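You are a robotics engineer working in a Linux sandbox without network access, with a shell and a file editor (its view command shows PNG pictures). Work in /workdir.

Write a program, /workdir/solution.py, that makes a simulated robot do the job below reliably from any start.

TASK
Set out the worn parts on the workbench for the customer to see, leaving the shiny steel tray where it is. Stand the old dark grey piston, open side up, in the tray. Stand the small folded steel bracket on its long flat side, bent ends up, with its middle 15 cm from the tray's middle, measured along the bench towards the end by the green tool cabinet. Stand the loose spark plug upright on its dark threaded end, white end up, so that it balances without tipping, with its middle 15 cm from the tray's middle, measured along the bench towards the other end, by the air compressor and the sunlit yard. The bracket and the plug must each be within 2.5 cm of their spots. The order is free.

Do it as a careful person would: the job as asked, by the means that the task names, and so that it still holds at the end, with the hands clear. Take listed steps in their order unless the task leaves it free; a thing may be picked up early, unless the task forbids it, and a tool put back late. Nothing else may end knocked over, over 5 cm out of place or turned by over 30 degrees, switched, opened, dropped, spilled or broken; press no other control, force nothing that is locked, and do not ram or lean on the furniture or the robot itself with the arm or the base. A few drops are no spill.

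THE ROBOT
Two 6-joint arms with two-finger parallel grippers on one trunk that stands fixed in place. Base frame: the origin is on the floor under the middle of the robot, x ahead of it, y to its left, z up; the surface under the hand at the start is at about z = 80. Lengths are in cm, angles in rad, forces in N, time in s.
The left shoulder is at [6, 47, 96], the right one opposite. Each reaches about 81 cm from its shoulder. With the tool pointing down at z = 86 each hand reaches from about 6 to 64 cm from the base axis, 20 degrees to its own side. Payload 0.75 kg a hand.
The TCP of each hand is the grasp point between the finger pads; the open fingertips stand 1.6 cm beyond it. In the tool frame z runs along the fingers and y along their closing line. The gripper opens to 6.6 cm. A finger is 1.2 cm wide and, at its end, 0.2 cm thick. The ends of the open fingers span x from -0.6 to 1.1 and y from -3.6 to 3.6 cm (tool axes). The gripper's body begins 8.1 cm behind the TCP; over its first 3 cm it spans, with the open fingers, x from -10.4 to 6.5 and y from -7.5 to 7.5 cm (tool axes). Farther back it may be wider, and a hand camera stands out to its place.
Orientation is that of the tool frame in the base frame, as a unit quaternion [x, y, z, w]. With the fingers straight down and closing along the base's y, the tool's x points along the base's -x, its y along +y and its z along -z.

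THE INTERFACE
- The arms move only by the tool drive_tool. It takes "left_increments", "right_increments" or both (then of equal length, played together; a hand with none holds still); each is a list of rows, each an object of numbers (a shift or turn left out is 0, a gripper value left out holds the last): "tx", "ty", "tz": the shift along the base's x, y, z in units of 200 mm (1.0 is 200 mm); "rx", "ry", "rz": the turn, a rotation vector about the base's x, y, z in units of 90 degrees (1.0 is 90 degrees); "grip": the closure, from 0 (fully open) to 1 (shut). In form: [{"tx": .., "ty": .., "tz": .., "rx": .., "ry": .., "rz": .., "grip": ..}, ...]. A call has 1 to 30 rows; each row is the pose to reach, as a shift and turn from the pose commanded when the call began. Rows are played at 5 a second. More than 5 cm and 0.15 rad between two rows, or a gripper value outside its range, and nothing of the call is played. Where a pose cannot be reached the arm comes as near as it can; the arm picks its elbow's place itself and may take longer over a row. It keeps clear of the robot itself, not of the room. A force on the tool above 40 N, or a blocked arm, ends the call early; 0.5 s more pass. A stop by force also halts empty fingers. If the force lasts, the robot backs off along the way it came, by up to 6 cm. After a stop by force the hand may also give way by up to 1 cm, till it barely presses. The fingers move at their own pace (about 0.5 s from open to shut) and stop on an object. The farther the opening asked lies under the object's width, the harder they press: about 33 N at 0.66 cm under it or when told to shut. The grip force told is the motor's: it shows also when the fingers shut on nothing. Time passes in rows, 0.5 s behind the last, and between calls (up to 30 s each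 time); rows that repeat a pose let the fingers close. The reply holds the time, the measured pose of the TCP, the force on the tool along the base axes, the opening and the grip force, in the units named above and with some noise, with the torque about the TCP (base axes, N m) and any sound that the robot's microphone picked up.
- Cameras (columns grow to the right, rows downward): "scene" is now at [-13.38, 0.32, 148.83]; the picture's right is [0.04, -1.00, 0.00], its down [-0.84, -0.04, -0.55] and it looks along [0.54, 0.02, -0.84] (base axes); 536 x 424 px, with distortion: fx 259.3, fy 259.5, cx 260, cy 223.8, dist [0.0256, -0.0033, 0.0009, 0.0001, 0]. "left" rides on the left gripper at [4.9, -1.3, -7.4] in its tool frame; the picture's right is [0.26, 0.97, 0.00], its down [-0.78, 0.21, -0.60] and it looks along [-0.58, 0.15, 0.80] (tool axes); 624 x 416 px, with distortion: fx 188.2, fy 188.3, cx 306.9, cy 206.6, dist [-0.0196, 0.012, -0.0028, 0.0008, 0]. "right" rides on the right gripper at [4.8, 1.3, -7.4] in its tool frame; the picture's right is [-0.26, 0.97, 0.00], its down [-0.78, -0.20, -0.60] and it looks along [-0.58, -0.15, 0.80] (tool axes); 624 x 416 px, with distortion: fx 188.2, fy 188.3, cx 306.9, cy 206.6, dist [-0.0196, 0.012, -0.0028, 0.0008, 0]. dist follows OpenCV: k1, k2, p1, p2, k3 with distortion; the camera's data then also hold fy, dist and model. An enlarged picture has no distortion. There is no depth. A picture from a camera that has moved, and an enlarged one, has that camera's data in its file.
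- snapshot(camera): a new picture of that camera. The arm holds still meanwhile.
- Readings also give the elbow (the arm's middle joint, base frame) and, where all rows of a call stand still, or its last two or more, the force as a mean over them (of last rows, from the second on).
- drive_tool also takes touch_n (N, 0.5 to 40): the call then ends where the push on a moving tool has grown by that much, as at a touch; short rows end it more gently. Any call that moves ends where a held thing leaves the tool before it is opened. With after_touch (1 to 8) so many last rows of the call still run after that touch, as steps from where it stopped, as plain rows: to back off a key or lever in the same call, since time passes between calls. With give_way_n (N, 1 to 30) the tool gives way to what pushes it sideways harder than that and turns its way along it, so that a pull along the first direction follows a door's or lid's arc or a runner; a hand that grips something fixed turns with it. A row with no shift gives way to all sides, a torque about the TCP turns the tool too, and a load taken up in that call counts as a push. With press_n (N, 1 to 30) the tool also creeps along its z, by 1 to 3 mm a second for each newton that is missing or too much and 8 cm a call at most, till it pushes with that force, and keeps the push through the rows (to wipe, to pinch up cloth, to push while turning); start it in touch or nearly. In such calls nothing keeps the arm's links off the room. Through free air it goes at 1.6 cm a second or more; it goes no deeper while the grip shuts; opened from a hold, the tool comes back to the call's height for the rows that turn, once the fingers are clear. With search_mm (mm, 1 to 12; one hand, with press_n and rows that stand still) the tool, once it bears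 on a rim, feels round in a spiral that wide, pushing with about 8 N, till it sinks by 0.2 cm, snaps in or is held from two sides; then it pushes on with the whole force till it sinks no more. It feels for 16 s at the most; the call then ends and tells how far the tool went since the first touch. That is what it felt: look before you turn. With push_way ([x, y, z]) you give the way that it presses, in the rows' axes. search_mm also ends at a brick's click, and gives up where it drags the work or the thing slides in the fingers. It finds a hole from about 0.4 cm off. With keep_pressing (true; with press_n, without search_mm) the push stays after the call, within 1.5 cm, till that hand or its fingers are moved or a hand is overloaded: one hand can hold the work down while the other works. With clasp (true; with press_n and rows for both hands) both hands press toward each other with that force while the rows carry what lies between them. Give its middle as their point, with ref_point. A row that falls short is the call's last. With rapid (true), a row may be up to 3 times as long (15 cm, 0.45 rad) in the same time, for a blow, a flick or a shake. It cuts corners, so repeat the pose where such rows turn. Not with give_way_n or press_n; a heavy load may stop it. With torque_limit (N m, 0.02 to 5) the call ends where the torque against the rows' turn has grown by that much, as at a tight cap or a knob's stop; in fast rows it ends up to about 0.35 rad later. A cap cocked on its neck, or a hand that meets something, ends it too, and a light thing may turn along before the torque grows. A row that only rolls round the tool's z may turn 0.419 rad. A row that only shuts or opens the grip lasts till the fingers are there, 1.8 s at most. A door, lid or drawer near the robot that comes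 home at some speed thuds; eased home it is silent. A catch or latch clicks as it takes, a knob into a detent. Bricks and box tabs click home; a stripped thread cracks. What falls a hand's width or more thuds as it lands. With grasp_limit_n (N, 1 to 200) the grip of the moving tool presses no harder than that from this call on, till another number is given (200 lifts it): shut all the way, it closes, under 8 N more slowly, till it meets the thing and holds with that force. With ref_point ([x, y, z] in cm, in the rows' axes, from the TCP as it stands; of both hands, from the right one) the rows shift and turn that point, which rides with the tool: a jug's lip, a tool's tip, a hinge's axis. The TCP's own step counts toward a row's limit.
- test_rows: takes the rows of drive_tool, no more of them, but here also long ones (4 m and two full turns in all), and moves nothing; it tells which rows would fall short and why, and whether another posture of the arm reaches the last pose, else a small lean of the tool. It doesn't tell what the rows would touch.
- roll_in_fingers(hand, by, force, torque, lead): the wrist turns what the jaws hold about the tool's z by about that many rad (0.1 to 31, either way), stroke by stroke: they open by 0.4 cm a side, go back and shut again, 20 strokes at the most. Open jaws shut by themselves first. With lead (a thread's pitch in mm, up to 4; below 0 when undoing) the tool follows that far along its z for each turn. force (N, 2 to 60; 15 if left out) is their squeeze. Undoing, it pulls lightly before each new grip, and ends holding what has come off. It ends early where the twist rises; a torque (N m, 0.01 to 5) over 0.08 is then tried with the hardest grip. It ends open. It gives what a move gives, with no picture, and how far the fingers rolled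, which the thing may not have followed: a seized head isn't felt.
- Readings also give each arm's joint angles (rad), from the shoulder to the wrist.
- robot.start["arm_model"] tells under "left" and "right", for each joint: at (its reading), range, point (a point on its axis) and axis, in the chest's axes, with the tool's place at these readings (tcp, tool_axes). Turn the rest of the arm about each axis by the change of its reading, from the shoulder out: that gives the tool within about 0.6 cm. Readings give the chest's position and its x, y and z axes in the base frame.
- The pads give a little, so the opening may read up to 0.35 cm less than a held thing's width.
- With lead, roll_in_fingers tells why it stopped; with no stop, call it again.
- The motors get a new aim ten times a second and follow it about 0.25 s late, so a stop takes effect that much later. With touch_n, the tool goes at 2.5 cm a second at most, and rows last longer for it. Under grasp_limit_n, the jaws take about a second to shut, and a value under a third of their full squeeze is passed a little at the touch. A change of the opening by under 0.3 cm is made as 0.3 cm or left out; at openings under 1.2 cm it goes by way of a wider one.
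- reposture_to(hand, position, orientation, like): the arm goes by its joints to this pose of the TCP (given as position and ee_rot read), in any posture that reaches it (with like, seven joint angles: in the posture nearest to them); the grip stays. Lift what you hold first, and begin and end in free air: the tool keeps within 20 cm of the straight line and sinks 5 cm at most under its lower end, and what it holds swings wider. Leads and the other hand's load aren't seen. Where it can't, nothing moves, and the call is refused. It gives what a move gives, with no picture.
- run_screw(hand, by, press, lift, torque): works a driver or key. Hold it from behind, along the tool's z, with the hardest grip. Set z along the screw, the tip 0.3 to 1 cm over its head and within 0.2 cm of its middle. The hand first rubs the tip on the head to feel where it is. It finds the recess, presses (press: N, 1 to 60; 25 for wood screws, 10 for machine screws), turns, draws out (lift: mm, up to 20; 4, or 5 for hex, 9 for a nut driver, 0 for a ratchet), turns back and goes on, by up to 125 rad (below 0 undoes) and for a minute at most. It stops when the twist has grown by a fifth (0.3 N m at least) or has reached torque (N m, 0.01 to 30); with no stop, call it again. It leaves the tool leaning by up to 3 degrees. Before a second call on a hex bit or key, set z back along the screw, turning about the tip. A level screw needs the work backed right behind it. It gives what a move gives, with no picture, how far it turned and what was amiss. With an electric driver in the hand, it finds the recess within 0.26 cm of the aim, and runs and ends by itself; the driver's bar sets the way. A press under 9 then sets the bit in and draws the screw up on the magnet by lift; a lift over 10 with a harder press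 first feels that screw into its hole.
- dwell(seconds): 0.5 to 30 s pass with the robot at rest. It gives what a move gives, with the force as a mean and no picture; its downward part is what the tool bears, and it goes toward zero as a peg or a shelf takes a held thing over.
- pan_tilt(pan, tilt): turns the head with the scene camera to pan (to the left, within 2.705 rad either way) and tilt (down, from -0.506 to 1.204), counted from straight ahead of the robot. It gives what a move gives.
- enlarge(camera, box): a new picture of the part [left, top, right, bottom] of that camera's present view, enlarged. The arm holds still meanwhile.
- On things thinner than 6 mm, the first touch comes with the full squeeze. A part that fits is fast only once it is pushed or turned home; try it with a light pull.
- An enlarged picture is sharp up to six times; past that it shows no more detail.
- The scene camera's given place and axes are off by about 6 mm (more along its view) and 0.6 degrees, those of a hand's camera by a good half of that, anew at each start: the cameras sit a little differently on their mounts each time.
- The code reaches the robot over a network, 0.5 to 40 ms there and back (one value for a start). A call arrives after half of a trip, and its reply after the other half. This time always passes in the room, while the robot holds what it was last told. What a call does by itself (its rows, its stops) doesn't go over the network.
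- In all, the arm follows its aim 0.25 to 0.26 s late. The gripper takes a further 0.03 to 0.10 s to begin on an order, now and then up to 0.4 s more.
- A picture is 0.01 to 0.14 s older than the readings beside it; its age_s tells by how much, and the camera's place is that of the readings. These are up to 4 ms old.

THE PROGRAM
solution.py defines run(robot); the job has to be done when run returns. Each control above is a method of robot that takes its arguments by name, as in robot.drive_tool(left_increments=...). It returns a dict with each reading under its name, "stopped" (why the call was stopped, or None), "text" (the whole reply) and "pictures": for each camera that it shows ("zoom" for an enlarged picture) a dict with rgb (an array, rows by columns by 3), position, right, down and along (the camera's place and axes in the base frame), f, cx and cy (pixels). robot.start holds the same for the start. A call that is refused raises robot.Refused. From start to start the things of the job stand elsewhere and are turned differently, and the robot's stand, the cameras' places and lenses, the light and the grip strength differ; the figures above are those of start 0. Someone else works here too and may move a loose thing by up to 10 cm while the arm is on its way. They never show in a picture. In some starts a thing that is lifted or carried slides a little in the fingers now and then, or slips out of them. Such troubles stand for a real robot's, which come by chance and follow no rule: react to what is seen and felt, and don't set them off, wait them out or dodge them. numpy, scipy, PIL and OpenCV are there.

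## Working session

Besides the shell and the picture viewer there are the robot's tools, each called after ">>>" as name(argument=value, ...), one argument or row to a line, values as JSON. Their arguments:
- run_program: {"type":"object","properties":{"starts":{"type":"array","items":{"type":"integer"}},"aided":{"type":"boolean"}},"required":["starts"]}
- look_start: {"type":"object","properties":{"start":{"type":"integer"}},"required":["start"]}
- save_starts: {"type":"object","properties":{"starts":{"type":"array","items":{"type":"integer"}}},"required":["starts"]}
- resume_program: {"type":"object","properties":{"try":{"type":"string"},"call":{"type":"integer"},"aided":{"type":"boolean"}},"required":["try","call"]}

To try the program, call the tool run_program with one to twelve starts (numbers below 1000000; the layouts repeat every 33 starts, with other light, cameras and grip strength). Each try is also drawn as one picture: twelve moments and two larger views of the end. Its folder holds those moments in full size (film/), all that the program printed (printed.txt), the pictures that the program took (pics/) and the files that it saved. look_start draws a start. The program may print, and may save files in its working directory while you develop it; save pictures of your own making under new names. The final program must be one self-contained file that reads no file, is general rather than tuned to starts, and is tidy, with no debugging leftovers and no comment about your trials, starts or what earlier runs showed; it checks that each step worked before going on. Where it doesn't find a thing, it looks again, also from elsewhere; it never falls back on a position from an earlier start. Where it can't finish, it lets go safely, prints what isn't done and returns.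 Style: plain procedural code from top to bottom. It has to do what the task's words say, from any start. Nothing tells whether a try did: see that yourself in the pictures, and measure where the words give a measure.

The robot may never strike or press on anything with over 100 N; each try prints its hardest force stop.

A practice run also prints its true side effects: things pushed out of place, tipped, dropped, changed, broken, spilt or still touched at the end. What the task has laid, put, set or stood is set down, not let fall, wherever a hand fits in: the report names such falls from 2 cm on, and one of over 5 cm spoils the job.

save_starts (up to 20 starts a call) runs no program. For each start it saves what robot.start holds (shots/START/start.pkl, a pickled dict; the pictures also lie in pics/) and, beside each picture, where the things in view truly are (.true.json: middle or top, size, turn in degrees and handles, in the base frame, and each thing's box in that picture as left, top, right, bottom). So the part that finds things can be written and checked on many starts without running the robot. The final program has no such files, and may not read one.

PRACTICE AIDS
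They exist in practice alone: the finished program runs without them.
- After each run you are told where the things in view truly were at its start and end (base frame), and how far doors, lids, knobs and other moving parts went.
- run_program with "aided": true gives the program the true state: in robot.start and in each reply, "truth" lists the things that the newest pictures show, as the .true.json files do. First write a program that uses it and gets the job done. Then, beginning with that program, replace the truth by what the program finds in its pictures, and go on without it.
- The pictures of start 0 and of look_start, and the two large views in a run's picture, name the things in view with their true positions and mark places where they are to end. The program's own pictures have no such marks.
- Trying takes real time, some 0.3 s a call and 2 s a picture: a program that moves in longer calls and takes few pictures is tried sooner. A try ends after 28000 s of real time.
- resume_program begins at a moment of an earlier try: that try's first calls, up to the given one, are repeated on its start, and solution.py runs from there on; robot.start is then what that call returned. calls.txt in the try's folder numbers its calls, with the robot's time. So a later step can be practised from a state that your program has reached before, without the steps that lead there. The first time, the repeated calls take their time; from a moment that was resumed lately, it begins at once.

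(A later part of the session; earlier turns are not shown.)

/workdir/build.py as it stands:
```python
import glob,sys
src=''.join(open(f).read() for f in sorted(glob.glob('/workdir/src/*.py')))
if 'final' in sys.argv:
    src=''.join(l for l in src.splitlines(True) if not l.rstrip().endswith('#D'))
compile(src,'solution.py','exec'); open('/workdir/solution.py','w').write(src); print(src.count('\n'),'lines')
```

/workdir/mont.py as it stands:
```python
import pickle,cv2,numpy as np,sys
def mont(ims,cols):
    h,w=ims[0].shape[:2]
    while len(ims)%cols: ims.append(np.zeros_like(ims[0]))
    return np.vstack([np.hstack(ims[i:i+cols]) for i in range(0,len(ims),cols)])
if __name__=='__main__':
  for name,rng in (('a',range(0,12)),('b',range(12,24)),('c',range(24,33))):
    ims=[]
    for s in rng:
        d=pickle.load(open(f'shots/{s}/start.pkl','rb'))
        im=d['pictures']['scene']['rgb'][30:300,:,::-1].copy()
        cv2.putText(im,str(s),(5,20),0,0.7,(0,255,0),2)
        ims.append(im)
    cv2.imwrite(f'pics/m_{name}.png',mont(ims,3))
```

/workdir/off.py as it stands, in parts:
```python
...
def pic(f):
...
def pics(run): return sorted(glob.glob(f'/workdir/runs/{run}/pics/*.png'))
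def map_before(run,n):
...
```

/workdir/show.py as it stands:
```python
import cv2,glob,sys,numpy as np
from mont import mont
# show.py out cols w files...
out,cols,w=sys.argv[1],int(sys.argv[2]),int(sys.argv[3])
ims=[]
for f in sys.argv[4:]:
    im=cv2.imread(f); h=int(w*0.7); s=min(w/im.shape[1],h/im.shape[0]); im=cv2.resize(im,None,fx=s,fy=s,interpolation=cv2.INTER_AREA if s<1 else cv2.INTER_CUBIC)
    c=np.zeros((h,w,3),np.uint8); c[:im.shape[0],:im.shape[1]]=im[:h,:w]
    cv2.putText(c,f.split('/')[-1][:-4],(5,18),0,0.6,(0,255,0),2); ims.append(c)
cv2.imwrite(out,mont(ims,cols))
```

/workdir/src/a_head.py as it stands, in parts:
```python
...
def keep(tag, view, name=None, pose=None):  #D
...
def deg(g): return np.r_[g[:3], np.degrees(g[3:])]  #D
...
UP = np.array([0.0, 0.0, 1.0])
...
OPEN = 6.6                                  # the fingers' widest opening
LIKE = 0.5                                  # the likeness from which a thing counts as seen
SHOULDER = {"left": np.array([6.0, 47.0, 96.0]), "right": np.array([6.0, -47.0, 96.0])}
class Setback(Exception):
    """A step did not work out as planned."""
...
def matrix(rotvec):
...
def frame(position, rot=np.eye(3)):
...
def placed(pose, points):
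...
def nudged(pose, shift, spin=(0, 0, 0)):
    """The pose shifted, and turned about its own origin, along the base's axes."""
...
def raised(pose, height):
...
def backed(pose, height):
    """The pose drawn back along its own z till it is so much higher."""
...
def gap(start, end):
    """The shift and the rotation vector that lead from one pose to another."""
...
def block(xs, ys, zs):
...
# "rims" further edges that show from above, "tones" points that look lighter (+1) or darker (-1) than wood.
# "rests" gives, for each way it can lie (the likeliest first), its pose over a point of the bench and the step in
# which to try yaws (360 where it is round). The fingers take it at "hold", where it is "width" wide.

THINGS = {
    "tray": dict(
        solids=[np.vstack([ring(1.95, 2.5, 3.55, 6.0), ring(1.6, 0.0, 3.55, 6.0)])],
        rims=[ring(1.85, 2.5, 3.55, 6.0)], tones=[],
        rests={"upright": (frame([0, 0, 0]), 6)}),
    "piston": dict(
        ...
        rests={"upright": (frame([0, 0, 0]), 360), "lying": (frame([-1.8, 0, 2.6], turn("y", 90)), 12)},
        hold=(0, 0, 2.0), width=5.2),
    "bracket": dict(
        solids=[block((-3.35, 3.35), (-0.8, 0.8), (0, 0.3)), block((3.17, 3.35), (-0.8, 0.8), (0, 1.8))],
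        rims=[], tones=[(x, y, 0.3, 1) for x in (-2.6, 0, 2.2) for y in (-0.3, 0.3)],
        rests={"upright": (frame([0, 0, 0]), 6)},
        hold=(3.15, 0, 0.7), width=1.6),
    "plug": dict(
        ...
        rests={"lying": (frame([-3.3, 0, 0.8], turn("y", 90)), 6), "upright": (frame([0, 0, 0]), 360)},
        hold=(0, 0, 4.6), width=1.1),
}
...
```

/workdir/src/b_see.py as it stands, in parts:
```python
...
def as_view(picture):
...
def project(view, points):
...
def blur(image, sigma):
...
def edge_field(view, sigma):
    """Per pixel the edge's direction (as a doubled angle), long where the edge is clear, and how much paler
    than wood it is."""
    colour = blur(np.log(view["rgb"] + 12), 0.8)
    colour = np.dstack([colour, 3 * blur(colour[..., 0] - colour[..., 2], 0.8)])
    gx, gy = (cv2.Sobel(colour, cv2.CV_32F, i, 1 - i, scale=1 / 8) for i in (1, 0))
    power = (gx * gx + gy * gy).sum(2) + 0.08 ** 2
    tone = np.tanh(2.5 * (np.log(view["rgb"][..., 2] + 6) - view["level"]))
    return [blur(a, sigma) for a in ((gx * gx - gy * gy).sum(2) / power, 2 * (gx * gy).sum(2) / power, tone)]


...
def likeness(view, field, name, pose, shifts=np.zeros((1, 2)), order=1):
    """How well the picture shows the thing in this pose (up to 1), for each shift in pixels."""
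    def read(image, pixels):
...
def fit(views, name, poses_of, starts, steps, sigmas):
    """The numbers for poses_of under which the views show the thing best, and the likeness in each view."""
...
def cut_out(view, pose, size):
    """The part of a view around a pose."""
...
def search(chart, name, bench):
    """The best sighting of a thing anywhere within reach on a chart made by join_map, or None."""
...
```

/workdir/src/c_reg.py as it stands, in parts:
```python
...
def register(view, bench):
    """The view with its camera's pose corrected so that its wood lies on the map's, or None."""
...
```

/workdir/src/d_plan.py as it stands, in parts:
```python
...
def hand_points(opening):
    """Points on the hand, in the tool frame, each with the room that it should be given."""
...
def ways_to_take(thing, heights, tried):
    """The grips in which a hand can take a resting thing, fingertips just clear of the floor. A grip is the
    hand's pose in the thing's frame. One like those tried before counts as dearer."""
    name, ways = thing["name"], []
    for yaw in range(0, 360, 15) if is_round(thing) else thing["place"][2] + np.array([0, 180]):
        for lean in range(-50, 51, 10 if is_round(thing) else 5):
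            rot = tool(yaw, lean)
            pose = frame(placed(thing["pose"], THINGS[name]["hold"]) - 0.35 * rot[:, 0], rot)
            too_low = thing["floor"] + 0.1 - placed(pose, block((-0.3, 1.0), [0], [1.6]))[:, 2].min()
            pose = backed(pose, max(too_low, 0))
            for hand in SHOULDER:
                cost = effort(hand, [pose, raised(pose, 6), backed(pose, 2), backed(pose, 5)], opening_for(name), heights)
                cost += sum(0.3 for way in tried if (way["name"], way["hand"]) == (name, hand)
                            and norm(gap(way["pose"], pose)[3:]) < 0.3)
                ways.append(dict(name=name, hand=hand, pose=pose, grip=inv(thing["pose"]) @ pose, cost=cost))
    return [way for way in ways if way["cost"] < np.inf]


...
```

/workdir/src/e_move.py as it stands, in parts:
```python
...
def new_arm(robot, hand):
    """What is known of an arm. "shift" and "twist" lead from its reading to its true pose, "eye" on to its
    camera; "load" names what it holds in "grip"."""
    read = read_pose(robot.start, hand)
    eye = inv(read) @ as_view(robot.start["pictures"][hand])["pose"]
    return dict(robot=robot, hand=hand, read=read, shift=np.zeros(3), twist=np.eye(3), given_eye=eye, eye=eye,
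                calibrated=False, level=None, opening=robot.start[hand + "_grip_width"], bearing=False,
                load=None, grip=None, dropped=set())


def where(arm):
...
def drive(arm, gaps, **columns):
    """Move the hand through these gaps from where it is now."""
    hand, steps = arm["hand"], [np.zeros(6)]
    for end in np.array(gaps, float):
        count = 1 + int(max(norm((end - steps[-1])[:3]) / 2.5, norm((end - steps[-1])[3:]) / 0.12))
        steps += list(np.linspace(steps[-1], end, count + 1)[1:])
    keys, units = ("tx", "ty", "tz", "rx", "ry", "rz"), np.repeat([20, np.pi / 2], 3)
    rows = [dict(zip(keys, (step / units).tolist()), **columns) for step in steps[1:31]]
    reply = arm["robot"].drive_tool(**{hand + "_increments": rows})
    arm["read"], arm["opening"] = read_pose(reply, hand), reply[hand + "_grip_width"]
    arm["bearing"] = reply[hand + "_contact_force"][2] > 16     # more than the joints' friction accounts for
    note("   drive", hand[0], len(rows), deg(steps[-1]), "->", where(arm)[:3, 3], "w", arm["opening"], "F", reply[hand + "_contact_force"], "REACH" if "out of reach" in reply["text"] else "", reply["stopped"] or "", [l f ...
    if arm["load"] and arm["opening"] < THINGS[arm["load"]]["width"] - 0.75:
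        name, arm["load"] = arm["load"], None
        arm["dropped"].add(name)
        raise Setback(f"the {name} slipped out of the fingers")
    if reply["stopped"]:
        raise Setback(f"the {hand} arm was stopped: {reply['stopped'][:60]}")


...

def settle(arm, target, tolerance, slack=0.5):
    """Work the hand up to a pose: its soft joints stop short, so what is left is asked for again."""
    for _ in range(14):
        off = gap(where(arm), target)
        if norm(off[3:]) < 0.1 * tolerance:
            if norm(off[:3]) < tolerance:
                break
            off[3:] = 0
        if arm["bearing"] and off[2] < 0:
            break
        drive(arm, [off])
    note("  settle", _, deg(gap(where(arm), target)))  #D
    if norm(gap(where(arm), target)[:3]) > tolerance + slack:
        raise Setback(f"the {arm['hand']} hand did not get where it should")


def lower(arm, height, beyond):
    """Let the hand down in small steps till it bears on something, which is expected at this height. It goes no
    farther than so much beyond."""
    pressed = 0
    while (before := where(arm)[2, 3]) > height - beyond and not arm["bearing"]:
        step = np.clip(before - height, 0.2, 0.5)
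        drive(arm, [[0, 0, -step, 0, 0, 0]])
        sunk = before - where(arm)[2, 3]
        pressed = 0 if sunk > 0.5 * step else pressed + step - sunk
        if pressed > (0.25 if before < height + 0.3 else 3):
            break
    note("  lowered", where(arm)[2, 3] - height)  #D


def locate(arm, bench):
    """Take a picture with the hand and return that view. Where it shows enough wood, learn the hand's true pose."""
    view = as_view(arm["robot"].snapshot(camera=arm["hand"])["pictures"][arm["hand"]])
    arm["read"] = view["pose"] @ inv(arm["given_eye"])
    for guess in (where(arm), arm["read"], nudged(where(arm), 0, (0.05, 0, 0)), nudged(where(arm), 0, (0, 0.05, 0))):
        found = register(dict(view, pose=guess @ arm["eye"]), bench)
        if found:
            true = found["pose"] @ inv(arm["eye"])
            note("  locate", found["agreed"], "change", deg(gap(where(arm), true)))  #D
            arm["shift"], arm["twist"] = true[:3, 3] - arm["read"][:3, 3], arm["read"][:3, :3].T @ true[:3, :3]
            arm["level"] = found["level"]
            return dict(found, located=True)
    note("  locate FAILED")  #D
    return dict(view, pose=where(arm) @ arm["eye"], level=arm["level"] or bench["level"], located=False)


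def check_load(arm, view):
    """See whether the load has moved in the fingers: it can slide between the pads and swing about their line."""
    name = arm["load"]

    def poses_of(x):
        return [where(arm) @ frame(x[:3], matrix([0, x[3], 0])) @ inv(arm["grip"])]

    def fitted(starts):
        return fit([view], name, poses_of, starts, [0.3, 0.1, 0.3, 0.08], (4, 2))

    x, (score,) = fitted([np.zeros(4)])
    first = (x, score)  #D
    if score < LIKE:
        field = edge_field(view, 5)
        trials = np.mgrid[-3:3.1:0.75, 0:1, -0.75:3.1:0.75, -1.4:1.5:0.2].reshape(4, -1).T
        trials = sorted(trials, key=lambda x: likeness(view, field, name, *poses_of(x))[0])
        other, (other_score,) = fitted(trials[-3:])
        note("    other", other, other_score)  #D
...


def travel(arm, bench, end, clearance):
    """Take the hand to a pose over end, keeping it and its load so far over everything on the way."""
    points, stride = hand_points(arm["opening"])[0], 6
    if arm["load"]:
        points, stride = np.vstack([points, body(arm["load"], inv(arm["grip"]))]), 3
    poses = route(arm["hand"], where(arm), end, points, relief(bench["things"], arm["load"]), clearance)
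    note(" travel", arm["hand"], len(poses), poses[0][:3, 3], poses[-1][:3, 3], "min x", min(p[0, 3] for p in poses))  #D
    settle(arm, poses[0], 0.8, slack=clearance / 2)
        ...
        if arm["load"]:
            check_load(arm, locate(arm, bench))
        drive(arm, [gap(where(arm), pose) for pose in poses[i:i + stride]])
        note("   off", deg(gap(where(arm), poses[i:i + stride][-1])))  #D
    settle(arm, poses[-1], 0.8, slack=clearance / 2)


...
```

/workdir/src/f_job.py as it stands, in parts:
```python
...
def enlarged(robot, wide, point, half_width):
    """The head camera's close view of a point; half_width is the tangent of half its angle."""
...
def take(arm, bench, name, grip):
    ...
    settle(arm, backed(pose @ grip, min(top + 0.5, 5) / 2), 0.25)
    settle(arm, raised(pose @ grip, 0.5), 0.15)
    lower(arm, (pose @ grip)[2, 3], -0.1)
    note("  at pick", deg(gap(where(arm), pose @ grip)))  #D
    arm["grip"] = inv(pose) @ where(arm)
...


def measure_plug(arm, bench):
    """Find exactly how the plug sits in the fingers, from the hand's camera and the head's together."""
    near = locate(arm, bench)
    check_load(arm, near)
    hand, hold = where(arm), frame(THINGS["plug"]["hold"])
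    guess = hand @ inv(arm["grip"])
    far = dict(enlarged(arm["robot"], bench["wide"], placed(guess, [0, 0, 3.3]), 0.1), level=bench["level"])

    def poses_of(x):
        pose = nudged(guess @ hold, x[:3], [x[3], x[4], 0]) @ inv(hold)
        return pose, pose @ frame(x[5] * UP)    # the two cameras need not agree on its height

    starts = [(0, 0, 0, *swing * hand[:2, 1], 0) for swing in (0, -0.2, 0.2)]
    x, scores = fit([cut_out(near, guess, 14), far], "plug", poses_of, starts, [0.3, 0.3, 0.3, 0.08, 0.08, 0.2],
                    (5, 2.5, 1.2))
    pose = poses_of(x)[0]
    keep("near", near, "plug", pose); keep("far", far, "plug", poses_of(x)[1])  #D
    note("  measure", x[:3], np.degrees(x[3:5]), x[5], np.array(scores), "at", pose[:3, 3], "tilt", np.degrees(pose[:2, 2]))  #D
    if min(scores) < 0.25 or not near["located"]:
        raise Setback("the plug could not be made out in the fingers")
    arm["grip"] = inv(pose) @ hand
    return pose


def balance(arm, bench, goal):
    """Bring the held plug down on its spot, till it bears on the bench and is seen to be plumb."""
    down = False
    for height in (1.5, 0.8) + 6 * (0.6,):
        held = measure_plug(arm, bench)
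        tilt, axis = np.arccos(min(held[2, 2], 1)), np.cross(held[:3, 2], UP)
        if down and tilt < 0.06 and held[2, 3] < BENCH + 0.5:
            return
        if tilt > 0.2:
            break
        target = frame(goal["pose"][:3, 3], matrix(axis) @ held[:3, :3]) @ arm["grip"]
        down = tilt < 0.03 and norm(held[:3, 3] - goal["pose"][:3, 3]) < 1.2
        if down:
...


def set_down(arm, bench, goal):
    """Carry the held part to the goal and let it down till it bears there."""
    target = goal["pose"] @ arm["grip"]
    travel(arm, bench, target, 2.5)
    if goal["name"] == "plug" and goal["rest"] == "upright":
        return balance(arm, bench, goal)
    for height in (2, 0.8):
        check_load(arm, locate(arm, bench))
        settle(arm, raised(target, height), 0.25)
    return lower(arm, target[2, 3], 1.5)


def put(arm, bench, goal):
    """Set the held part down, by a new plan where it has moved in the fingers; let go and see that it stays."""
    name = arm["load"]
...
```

```bash
cd /workdir && python - <<'E'
def sub(f, old, new):
    s=open(f).read(); assert s.count(old)==1, (f, old, s.count(old)); open(f,'w').write(s.replace(old,new))
def cut(f, a, b, new):
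    s=open(f).read(); i=s.index(a); j=s.index(b,i); open(f,'w').write(s[:i]+new+s[j:])
a,d,e,f='src/a_head.py','src/d_plan.py','src/e_move.py','src/f_job.py'
sub(a,'hold=(0, 0, 2.0), width=5.2','hold=(0, 0, 2.1), width=5.2, clear=0.5')
sub(a,'hold=(3.15, 0, 0.7), width=1.6','hold=(3.15, 0, 0.7), width=1.6, clear=0.25')
sub(a,'hold=(0, 0, 4.6), width=1.1','hold=(0, 0, 4.6), width=1.1, clear=0.1')
sub(a,'''        rims=[], tones=[(x, y, 0.3, 1) for''','''        rims=[block((3.15, 3.35), (-0.8, 0.8), [1.8])],
        tones=[(x, y, 0.3, 1) for''')
cut(a,'# "rests" gives','THINGS =','''# "rests" gives, for each way it can lie (the likeliest first), its pose over a point of the bench and the step
# in which to try yaws (360 where it is round). The fingers take it at "hold", where it is "width" wide, with
# their tips at least "clear" over the floor.

''')
sub(a,'LIKE = 0.5 ','BEARING = 16.0                              # an upward force (N) beyond what the joints\' friction accounts for\nLIKE = 0.5 ')
sub(d,'''            too_low = thing["floor"] + 0.1 - placed(pose, block((-0.3, 1.0), [0], [1.6]))[:, 2].min()
            pose = backed(pose, max(too_low, 0))
''','''            tips = placed(pose, block((-0.3, 1.0), [0], [1.6]))[:, 2].min()
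            pose = backed(pose, max(thing["floor"] + THINGS[name]["clear"] - tips, 0))
''')
sub(d,'''a resting thing, fingertips just clear of the floor. A grip is the
    hand's pose in the thing's frame. One like those tried before counts as dearer."""''','''a resting thing; a grip is the hand's pose in the thing's frame.
    One like those tried before counts as dearer."""''')
sub(e,'bearing=False','push=0')
sub(e,'''    arm["bearing"] = reply[hand + "_contact_force"][2] > 16     # more than the joints' friction accounts for
''','''    arm["push"] = reply[hand + "_contact_force"][2]
''')
cut(e,'def settle(','def locate(','''def settle(arm, target, tolerance, slack=0.5):
    """Work the hand up to a pose: its soft joints stop short, so what is left is asked for again."""
    for _ in range(16):
        off = gap(where(arm), target)
        if norm(off[3:]) < 0.1 * tolerance:
            if norm(off[:3]) < tolerance:
                break
            off[3:] = 0
        if arm["push"] > BEARING and off[2] < 0:
            break
        drive(arm, [off / max(1, -off[2] / 1.5)])
    note("  settle", _, deg(gap(where(arm), target)))  #D
    if norm(gap(where(arm), target)[:3]) > tolerance + slack:
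        raise Setback(f"the {arm['hand']} hand did not get where it should")


def ease(arm):
    """Take the arm's push off whatever it bears on, without lifting it."""
    for _ in range(10):
        if arm["push"] > 5:
            drive(arm, [[0, 0, 0.4, 0, 0, 0]])


def lower(arm, height, beyond):
    """Let the load down in small steps till it rests, which is expected with the hand at this height. The hand
    goes no farther than so much beyond."""
    pressed = 0
    while (before := where(arm)[2, 3]) > height - beyond and arm["push"] < BEARING:
        step = np.clip(before - height, 0.2, 0.5)
        drive(arm, [[0, 0, -step, 0, 0, 0]])
        sunk = before - where(arm)[2, 3]
        pressed = 0 if sunk > 0.5 * step else pressed + step - sunk
        if pressed > (0.25 if before < height + 0.3 else 3):
            break
    ease(arm)
    note("  lowered", where(arm)[2, 3] - height)  #D


''')
cut(e,'def check_load(','def travel(','')
sub(e,'''        if arm["load"]:
            check_load(arm, locate(arm, bench))
        drive(arm, [gap(where(arm), pose) for pose in poses[i:i + stride]])
''','''        drive(arm, [gap(where(arm), pose) for pose in poses[i:i + stride]])
        if arm["load"] and i % (2 * stride) > stride:
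            locate(arm, bench)
''')
sub(f,'''    settle(arm, raised(pose @ grip, 0.5), 0.15)
    lower(arm, (pose @ grip)[2, 3], -0.1)
''','''    settle(arm, raised(pose @ grip, 0.5), 0.2)
    settle(arm, pose @ grip, 0.15)
    ease(arm)
''')
cut(f,'def measure_plug(','def balance(','''def measure_plug(arm, bench):
    """Find how the plug sits in the fingers, from the hand's camera and the head's together."""
    near = locate(arm, bench)
    hand, hold = where(arm), frame(THINGS["plug"]["hold"])
    guess = hand @ inv(arm["grip"])
    far = dict(enlarged(arm["robot"], bench["wide"], placed(guess, [0, 0, 3.3]), 0.1), level=bench["level"])
    views = [cut_out(near, guess, 14), far]

    def poses_of(x):
        pose = nudged(guess @ hold, x[:3], [x[3], x[4], 0]) @ inv(hold)
        return pose, pose @ frame(x[5] * UP)    # the two cameras need not agree on its height

    def moved(across, along, swing):
        return [*hand[:3, :3] @ [across, 0, along], *swing * hand[:2, 1], 0]

    def fitted(starts):
        return fit(views, "plug", poses_of, starts, [0.3, 0.3, 0.3, 0.08, 0.08, 0.2], (5, 2.5, 1.2))

    x, scores = fitted([moved(0, 0, swing) for swing in (0, -0.2, 0.2)])
    if min(scores) < 0.35:                      # it may have slid far between the pads, or swung about their line
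        note("  measure first", x[:3], np.degrees(x[3:5]), x[5], np.array(scores))  #D
        fields = [edge_field(view, sigma) for view, sigma in zip(views, (5, 7))]
        trials = [moved(*trial) for trial in np.mgrid[-2:2.1:0.4, -0.8:2.1:0.4, -1.2:1.3:0.12].reshape(3, -1).T]
        trials.sort(key=lambda x: sum(likeness(view, field, "plug", poses_of(x)[0])[0]
                                      for view, field in zip(views, fields)))
        x, scores = max((x, scores), fitted(trials[-4:]), key=lambda result: sum(result[1]))
    pose = poses_of(x)[0]
    keep("near", near, "plug", pose); keep("far", far, "plug", poses_of(x)[1])  #D
    note("  measure", x[:3], np.degrees(x[3:5]), x[5], np.array(scores), "at", pose[:3, 3], "tilt", np.degrees(pose[:2, 2]))  #D
    if min(scores) < 0.25 or not near["located"]:
        raise Setback("the plug could not be made out in the fingers")
    arm["grip"] = inv(pose) @ hand
    return pose


''')
cut(f,'def set_down(','def put(','''def set_down(arm, bench, goal):
    """Carry the held part to the goal and let it down till it rests; if it has slid, that is sooner than expected."""
    target = goal["pose"] @ arm["grip"]
    travel(arm, bench, target, 3)
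    if goal["name"] == "plug" and goal["rest"] == "upright":
        balance(arm, bench, goal)
    else:
        for height in (2, 0.8):
            locate(arm, bench)
            settle(arm, raised(target, height), 0.25, slack=4)
        lower(arm, target[2, 3], 1.5)


''')
E
python build.py
cat > t_meas.py <<'E'
exec(open('off.py').read())
# offline: wrong guesses of the grip against real near/far pictures
import re
rng=np.random.default_rng(int(sys.argv[1]))
for run in sys.argv[2:]:
    P=pics(run); log=open(f'runs/{run}/log.txt').read()
    i=[i for i,f in enumerate(P) if f.endswith('right.png') and i+2<len(P) and P[i+1].endswith('zoom.png') and not P[i+2].endswith('zoom.png')]
    n=max(1,log.count('plug at')); i=i[-n]
    B=map_before(run,int(os.path.basename(P[i])[:3])); nearv=register(as_view(pic(P[i])),B); farv=as_view(pic(P[i+1]))
    m=re.search(r'plug at \[(.*?)\]',log); true=frame([float(x) for x in m[1].split()])
    v0=pic(P[[j for j,f in enumerate(P) if f.endswith('000_right.png')][0]])
    eye=frame([4.8,1.3,-7.4],Rotation.from_matrix(np.array([[-.26,.97,0],[-.78,-.2,-.6],[-.58,-.15,.8]]).T).as_matrix())
    hand=nearv['pose']@inv(eye)
    locate=lambda a,b: dict(nearv,located=True); enlarged=lambda *a: farv; where=lambda a: hand
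    for k in range(4):
        sl=(rng.uniform(-1.5,1.5),0,rng.uniform(-1.5,0.5)); sw=rng.uniform(-0.9,0.9); h=frame([0,0,4.6])
        wrong=nudged(true@h,hand[:3,:3]@sl,sw*hand[:3,1])@inv(h)
        arm=dict(grip=inv(wrong)@hand,robot=None); t=time.time()
        note=lambda *a:None
        try: p=measure_plug(arm,dict(B,wide=None)); print(run,np.round(sl,1),round(sw,2),'err',p[:3,3]-true[:3,3],np.degrees(p[:2,2]),round(time.time()-t))
        except Setback as e: print(run,np.round(sl,1),round(sw,2),e)
E
(python t_meas.py 0 009_start1 009_start6 009_start3 & python t_meas.py 1 009_start7 009_start8 009_start24; wait) 2>&1 | sort
```

```text
977 lines
         ~~~~~^^^^^^^^
    hand=nearv['pose']@inv(eye)
  File "/workdir/t_meas.py", line 13, in <module>
009_start1 [ 0.3  0.  -0. ] 0.08 err [ 0.01  0.03 -0.06] [-0.83 -1.85] 2
009_start1 [ 0.4  0.  -1. ] -0.83 err [-0.03 -0.04  2.26] [ 4.38 -3.  ] 10
009_start1 [-1.5  0.   0.1] 0.74 err [ 0.11 -3.51  7.88] [ 1.39 57.18] 9
009_start1 [1.3 0.  0.1] -0.9 err [-0.08 -0.03  2.29] [ 4.77 -3.09] 11
009_start24 [ 0.   0.  -1.3] 0.22 err [ 0.    0.01 -0.06] [-0.19  0.48] 8
009_start24 [ 0.8  0.  -0.3] 0.75 err [-1.64 -4.72  6.87] [17.18 53.47] 7
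009_start24 [ 1.4  0.  -0.1] 0.07 the plug could not be made out in the fingers
009_start24 [-0.7  0.  -1.2] 0.85 the plug could not be made out in the fingers
009_start6 [ 1.1  0.  -1.4] 0.41 err [-0.   -0.    0.01] [-0.76  1.45] 11
009_start6 [-0.6  0.  -0.7] -0.85 err [-0.12 -0.26  0.95] [1.21 4.89] 10
009_start6 [-1.   0.   0.2] 0.07 err [-0.05  0.01  0.87] [3.21 1.34] 11
009_start6 [-1.1  0.  -0.2] 0.26 err [-0.51  0.09  2.23] [3.29 1.59] 9
009_start7 [ 1.   0.  -0.7] 0.09 err [ 0.01 -0.   -0.01] [0.03 1.88] 3
009_start7 [ 1.3  0.  -0.9] -0.14 err [ 0.02 -0.   -0.02] [0.08 1.75] 4
009_start7 [-1.4  0.   0. ] 0.07 err [ 0.02  0.   -0.01] [-0.05  1.75] 11
009_start7 [0.  0.  0.4] -0.64 err [ 0.01 -0.01 -0.01] [0.13 1.81] 11
009_start8 [-0.1  0.  -1.2] -0.17 err [ 0.    0.   -0.01] [-0.23  1.9 ] 11
009_start8 [-0.5  0.   0.1] -0.35 err [-0.   -0.   -0.01] [-0.2   1.92] 10
009_start8 [-0.7  0.  -0.5] 0.87 the plug could not be made out in the fingers
009_start8 [-0.9  0.  -1. ] 0.45 err [ 0.    0.   -0.02] [-0.22  1.88] 2
Traceback (most recent call last):
TypeError: 'NoneType' object is not subscriptable
```

```bash
cd /workdir && for r in 1 6 8 24; do ls runs/009_start$r/k*near* runs/009_start$r/k*far* | sort | head -2; done > /tmp/l; python show.py /tmp/a.png 4 400 $(cat /tmp/l)
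```

```text
(no output)
```

View /tmp/a.png

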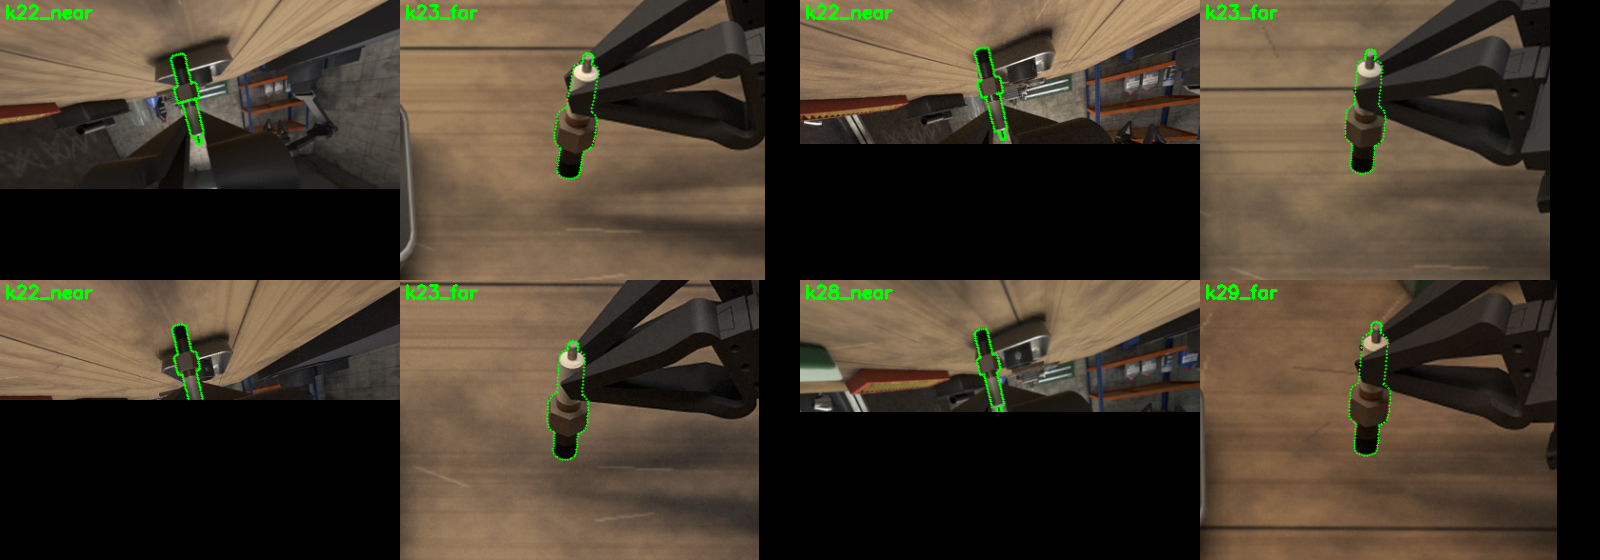

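```bash
cd /workdir && cat > t_meas_data.py <<'E'
exec(open('off.py').read())
import re
out=[]
for run in sys.argv[2:]:
    P=pics(run); log=open(f'runs/{run}/log.txt').read()
    I=[i for i,f in enumerate(P) if f.endswith('right.png') and i+2<len(P) and P[i+1].endswith('zoom.png') and not P[i+2].endswith('zoom.png') and not '000_' in f]
    ms=re.findall(r'plug at \[(.*?)\] tilt \[(.*?)\]',log)
    for i,m in list(zip(I[-len(ms):],ms))[:2]:
        B=map_before(run,int(os.path.basename(P[i])[:3])); near=register(as_view(pic(P[i])),B); far=as_view(pic(P[i+1]))
        if near is None: print('no reg',run,P[i]); continue
        t=np.radians([float(x) for x in m[1].split()])
        true=frame([float(x) for x in m[0].split()],matrix([-t[1],t[0],0]))
        eye=frame([4.8,1.3,-7.4],Rotation.from_matrix(np.array([[-.26,.97,0],[-.78,-.2,-.6],[-.58,-.15,.8]]).T).as_matrix())
        c=re.search(r'calibrate right \[(.*?)\]',log); eye=nudged(eye,[float(x) for x in c[1].split()])
        out.append((run,near,dict(far,level=B['level']),true,near['pose']@inv(eye)))
pickle.dump(out,open(sys.argv[1],'wb')); print(len(out))
E
(python t_meas_data.py /tmp/m1.pkl 009_start1 009_start6 009_start3 009_start10 & python t_meas_data.py /tmp/m2.pkl 009_start7 009_start8 009_start24 008_start0; wait)
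cat > t_m2.py <<'E'
exec(open('off.py').read())
D=pickle.load(open('/tmp/m1.pkl','rb'))+pickle.load(open('/tmp/m2.pkl','rb'))
ims=[]
for run,near,far,true,hand in D[::2]:
    im=far['rgb'][...,::-1].astype(np.uint8).copy()
    P=hand_points(1.0)[0]
    for s in (-1,1):
        h=cv2.convexHull(project(far,placed(hand,P[(P[:,2]>-8.2)&(P[:,1]*s>0)&(abs(P[:,1])<6)&(abs(P[:,0])<3)])).astype(np.int32)); cv2.polylines(im,[h],True,(0,255,0),1)
    ims.append(cv2.resize(im,(400,316)))
    print(run,(inv(true)@hand)[:3,3],far['rgb'].shape,far['f'])
cv2.imwrite('/tmp/a.png',mont(ims,4))
E
python t_m2.py
```

```text
8
no reg 009_start3 /workdir/runs/009_start3/pics/226_right.png
no reg 009_start3 /workdir/runs/009_start3/pics/230_right.png
6
009_start1 [-0.04 -0.65  5.2 ] (421, 536, 3) [2693.2 2693.2]
009_start6 [-0.24 -0.75  5.21] (421, 536, 3) [2642.1 2642.1]
009_start10 [-0.06 -0.57  5.64] (421, 536, 3) [2644.3 2644.3]
009_start7 [-0.32 -0.71  5.46] (421, 536, 3) [2664.3 2664.3]
009_start8 [ 0.02 -0.63  5.29] (421, 536, 3) [2667.7 2667.7]
009_start24 [-0.34 -0.77  5.39] (421, 536, 3) [2678.3 2678.3]
008_start0 [-0.01 -0.57  5.27] (421, 536, 3) [2670.5 2670.5]
```

View /tmp/a.png

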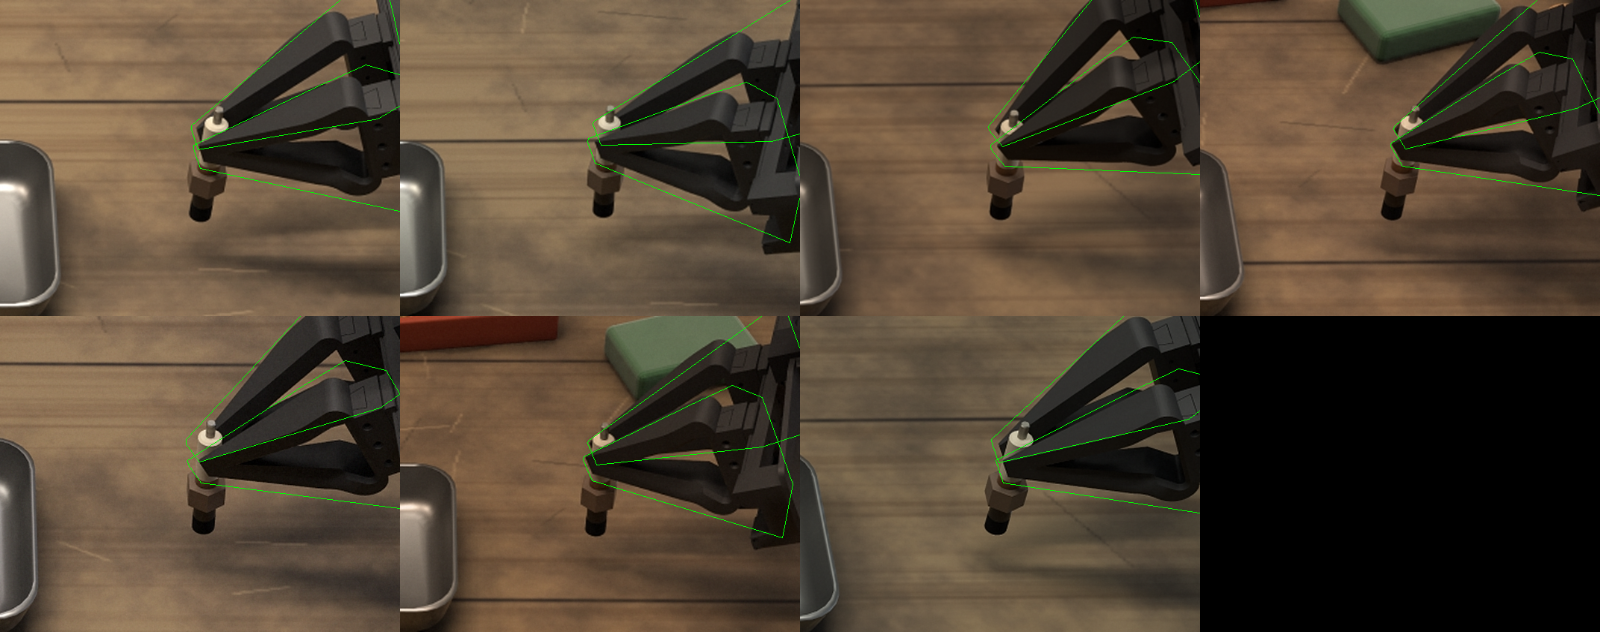

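```bash
cd /workdir && python - <<'E'
def sub(f, old, new):
    s=open(f).read(); assert s.count(old)==1, (f, old, s.count(old)); open(f,'w').write(s.replace(old,new))
def cut(f, a, b, new):
    s=open(f).read(); i=s.index(a); j=s.index(b,i); open(f,'w').write(s[:i]+new+s[j:])
sub('src/b_see.py','''    return [blur(a, sigma) for a in ((gx * gx - gy * gy).sum(2) / power, 2 * (gx * gy).sum(2) / power, tone)]
''','''    layers = (gx * gx - gy * gy).sum(2) / power, 2 * (gx * gy).sum(2) / power, tone
    return [blur(layer * view.get("mask", 1), sigma) for layer in layers]
''')
cut('src/f_job.py','def measure_plug(','def balance(','''def measure_plug(arm, bench):
    """Find how the plug sits in the fingers, from the hand's camera and the head's together."""
    near = locate(arm, bench)
    hand, hold = where(arm), frame(THINGS["plug"]["hold"])
    guess = hand @ inv(arm["grip"])
    far = enlarged(arm["robot"], bench["wide"], placed(guess, [0, 0, 3.3]), 0.1)
    points = hand_points(arm["opening"])[0]
    struts = cv2.convexHull(project(far, placed(hand, points[points[:, 2] < -1])).astype(np.int32))
    far.update(level=bench["level"], mask=cv2.fillConvexPoly(np.ones(far["rgb"].shape[:2], np.float32), struts, 0))

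    def poses_of(x):
        pose = nudged(guess @ hold, x[:3], [x[3], x[4], 0]) @ inv(hold)
        return pose, pose @ frame(0.4 * np.tanh(x[5]) * UP)     # the cameras may differ a little on its height

    def moved(across, along, swing):
        return [*hand[:3, :3] @ [across, 0, along], *swing * hand[:2, 1], 0]

    def fitted(starts):
        return fit([near, far], "plug", poses_of, starts, [0.3, 0.3, 0.3, 0.08, 0.08, 0.5], (4, 2.2, 1.2))

    x, scores = fitted([moved(0, 0, swing) for swing in (0, -0.2, 0.2)])
    if min(scores) < 0.35:                      # it may have slid far between the pads, or swung about their line
        note("  measure first", x[:3], np.degrees(x[3:5]), x[5], np.array(scores))  #D
        field = edge_field(far, 5)
        trials = [moved(*trial) for trial in np.mgrid[-2:2.1:0.4, -0.8:2.1:0.35, -1.2:1.3:0.1].reshape(3, -1).T]
        trials.sort(key=lambda x: likeness(far, field, "plug", poses_of(x)[0])[0])
        x, scores = max((x, scores), fitted(trials[-5:]), key=lambda result: sum(result[1]))
    pose = poses_of(x)[0]
    keep("near", near, "plug", pose); keep("far", far, "plug", poses_of(x)[1])  #D
    note("  measure", x[:3], np.degrees(x[3:5]), x[5], np.array(scores), "at", pose[:3, 3], "tilt", np.degrees(pose[:2, 2]))  #D
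    if min(scores) < 0.25 or not near["located"]:
        raise Setback("the plug could not be made out in the fingers")
    arm["grip"] = inv(pose) @ hand
    return pose


''')
E
cat > t_meas.py <<'E'
exec(open('off.py').read())
D=pickle.load(open(sys.argv[1],'rb')); rng=np.random.default_rng(0)
exec(sys.argv[2] if len(sys.argv)>2 else '')
L=[]
for run,near,far,true,hand in D:
    locate=lambda a,b: dict(near,located=True); enlarged=lambda *a: dict(far); where=lambda a: hand
    o=run[4:]
    for k in range(4):
        sl=np.array([rng.uniform(-1.5,1.5),0,rng.uniform(-1.2,0.4)])*(k>0); sw=rng.uniform(-0.9,0.9)*(k>0); h=frame([0,0,4.6])
        wrong=nudged(true@h,hand[:3,:3]@sl,sw*hand[:3,1])@inv(h)
        arm=dict(grip=inv(wrong)@hand,robot=None,opening=1.0); t=time.time(); N=[]
        note=lambda *a:N.append(a)
        try:
            p=measure_plug(arm,dict(level=far['level'],wide=None)); e=norm(p[:3,3]-true[:3,3]); a=np.degrees(norm(p[:3,2]-true[:3,2]))
            o+=f" | {'ok ' if e<0.35 and a<2.5 else 'BAD'} {e:.1f} {a:.1f} {N[-1][4]}{'w' if len(N)>1 else ' '}"
        except Setback as e: o+=f' | none {N[-1][4]}'
    print(o)
E
time (python t_meas.py /tmp/m1.pkl & python t_meas.py /tmp/m2.pkl; wait) 2>&1 | sort
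```

```text
start0 | ok  0.0 0.1 [0.42 0.51]  | ok  0.0 0.2 [0.42 0.51]w | ok  0.0 0.1 [0.42 0.5 ]w | ok  0.0 0.1 [0.42 0.5 ]w
start0 | ok  0.0 0.2 [0.41 0.52]  | ok  0.0 0.2 [0.41 0.52]w | ok  0.0 0.2 [0.41 0.52]w | ok  0.0 0.3 [0.41 0.52]w
start1 | ok  0.1 0.5 [0.38 0.48]  | ok  0.1 0.4 [0.38 0.48]w | BAD 2.5 22.4 [0.31 0.4 ]w | BAD 2.5 22.6 [0.31 0.4 ]w
start1 | ok  0.1 0.6 [0.41 0.49]  | ok  0.1 0.5 [0.41 0.49]w | ok  0.1 0.5 [0.41 0.49]  | ok  0.1 0.5 [0.41 0.49]w
start10 | ok  0.0 0.1 [0.6  0.48]  | ok  0.0 0.2 [0.6  0.48]  | ok  0.0 0.3 [0.59 0.49]w | ok  0.0 0.2 [0.6  0.48]w
start10 | ok  0.0 0.1 [0.61 0.47]  | ok  0.0 0.3 [0.61 0.47]w | ok  0.0 0.1 [0.61 0.47]  | ok  0.0 0.3 [0.61 0.47]w
start24 | ok  0.1 0.1 [0.47 0.43]  | ok  0.1 0.1 [0.47 0.43]  | none [0.48 0.18] | none [0.35 0.24]
start24 | ok  0.1 0.3 [0.49 0.44]  | ok  0.1 0.3 [0.49 0.44]w | ok  0.1 0.4 [0.49 0.43]w | ok  0.1 0.4 [0.49 0.44]w
start6 | ok  0.0 0.1 [0.4  0.46]  | ok  0.0 0.1 [0.4  0.46]w | ok  0.0 0.1 [0.4  0.46]w | ok  0.0 0.1 [0.4  0.46] 
start6 | ok  0.0 0.2 [0.39 0.47]  | ok  0.0 0.2 [0.39 0.47]w | ok  0.0 0.2 [0.39 0.47]  | ok  0.0 0.2 [0.39 0.47]w
start7 | ok  0.0 0.2 [0.52 0.44]  | ok  0.0 0.2 [0.52 0.44]  | ok  0.0 0.2 [0.52 0.45]w | ok  0.0 0.2 [0.52 0.44] 
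start7 | ok  0.0 0.2 [0.55 0.45]  | ok  0.0 0.1 [0.55 0.45]w | ok  0.0 0.2 [0.55 0.45]  | ok  0.0 0.1 [0.55 0.45]w
start8 | ok  0.0 0.0 [0.47 0.52]  | ok  0.0 0.1 [0.46 0.52]w | ok  0.0 0.0 [0.47 0.52]w | ok  0.0 0.1 [0.47 0.52] 
start8 | ok  0.1 0.1 [0.44 0.5 ]  | ok  0.1 0.1 [0.44 0.5 ]w | ok  0.1 0.1 [0.44 0.5 ]  | ok  0.1 0.0 [0.44 0.5 ]w
real	3m30.040s
user	6m1.347s
sys	0m2.609s
```

```bash
cd /workdir && python - <<'E'
def cut(f, a, b, new):
    s=open(f).read(); i=s.index(a); j=s.index(b,i); open(f,'w').write(s[:i]+new+s[j:])
cut('src/f_job.py','        field = edge_field(far, 5)','    pose = poses_of(x)[0]','''        field, slides = edge_field(far, 3), np.mgrid[-2:2.1:0.3, -0.8:2.1:0.25].reshape(2, -1).T
        trials = []
        for swing in np.arange(-1.2, 1.3, 0.08):
            pixels = project(far, [poses_of(moved(*slide, swing))[0][:3, 3] for slide in [(0, 0), *slides]])
            likes = likeness(far, field, "plug", poses_of(moved(0, 0, swing))[0], pixels[1:] - pixels[0])
            trials.append((likes.max(), moved(*slides[likes.argmax()], swing)))
        x, scores = max((x, scores), fitted([x for _, x in sorted(trials)[-5:]]), key=lambda result: sum(result[1]))
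''')
E
time (python t_meas.py /tmp/m1.pkl & python t_meas.py /tmp/m2.pkl; wait) 2>&1 | sort | grep "BAD\|none\|Error"; python build.py
```

```text
982 lines
real	2m19.296s
user	4m6.655s
sys	0m2.417s
```

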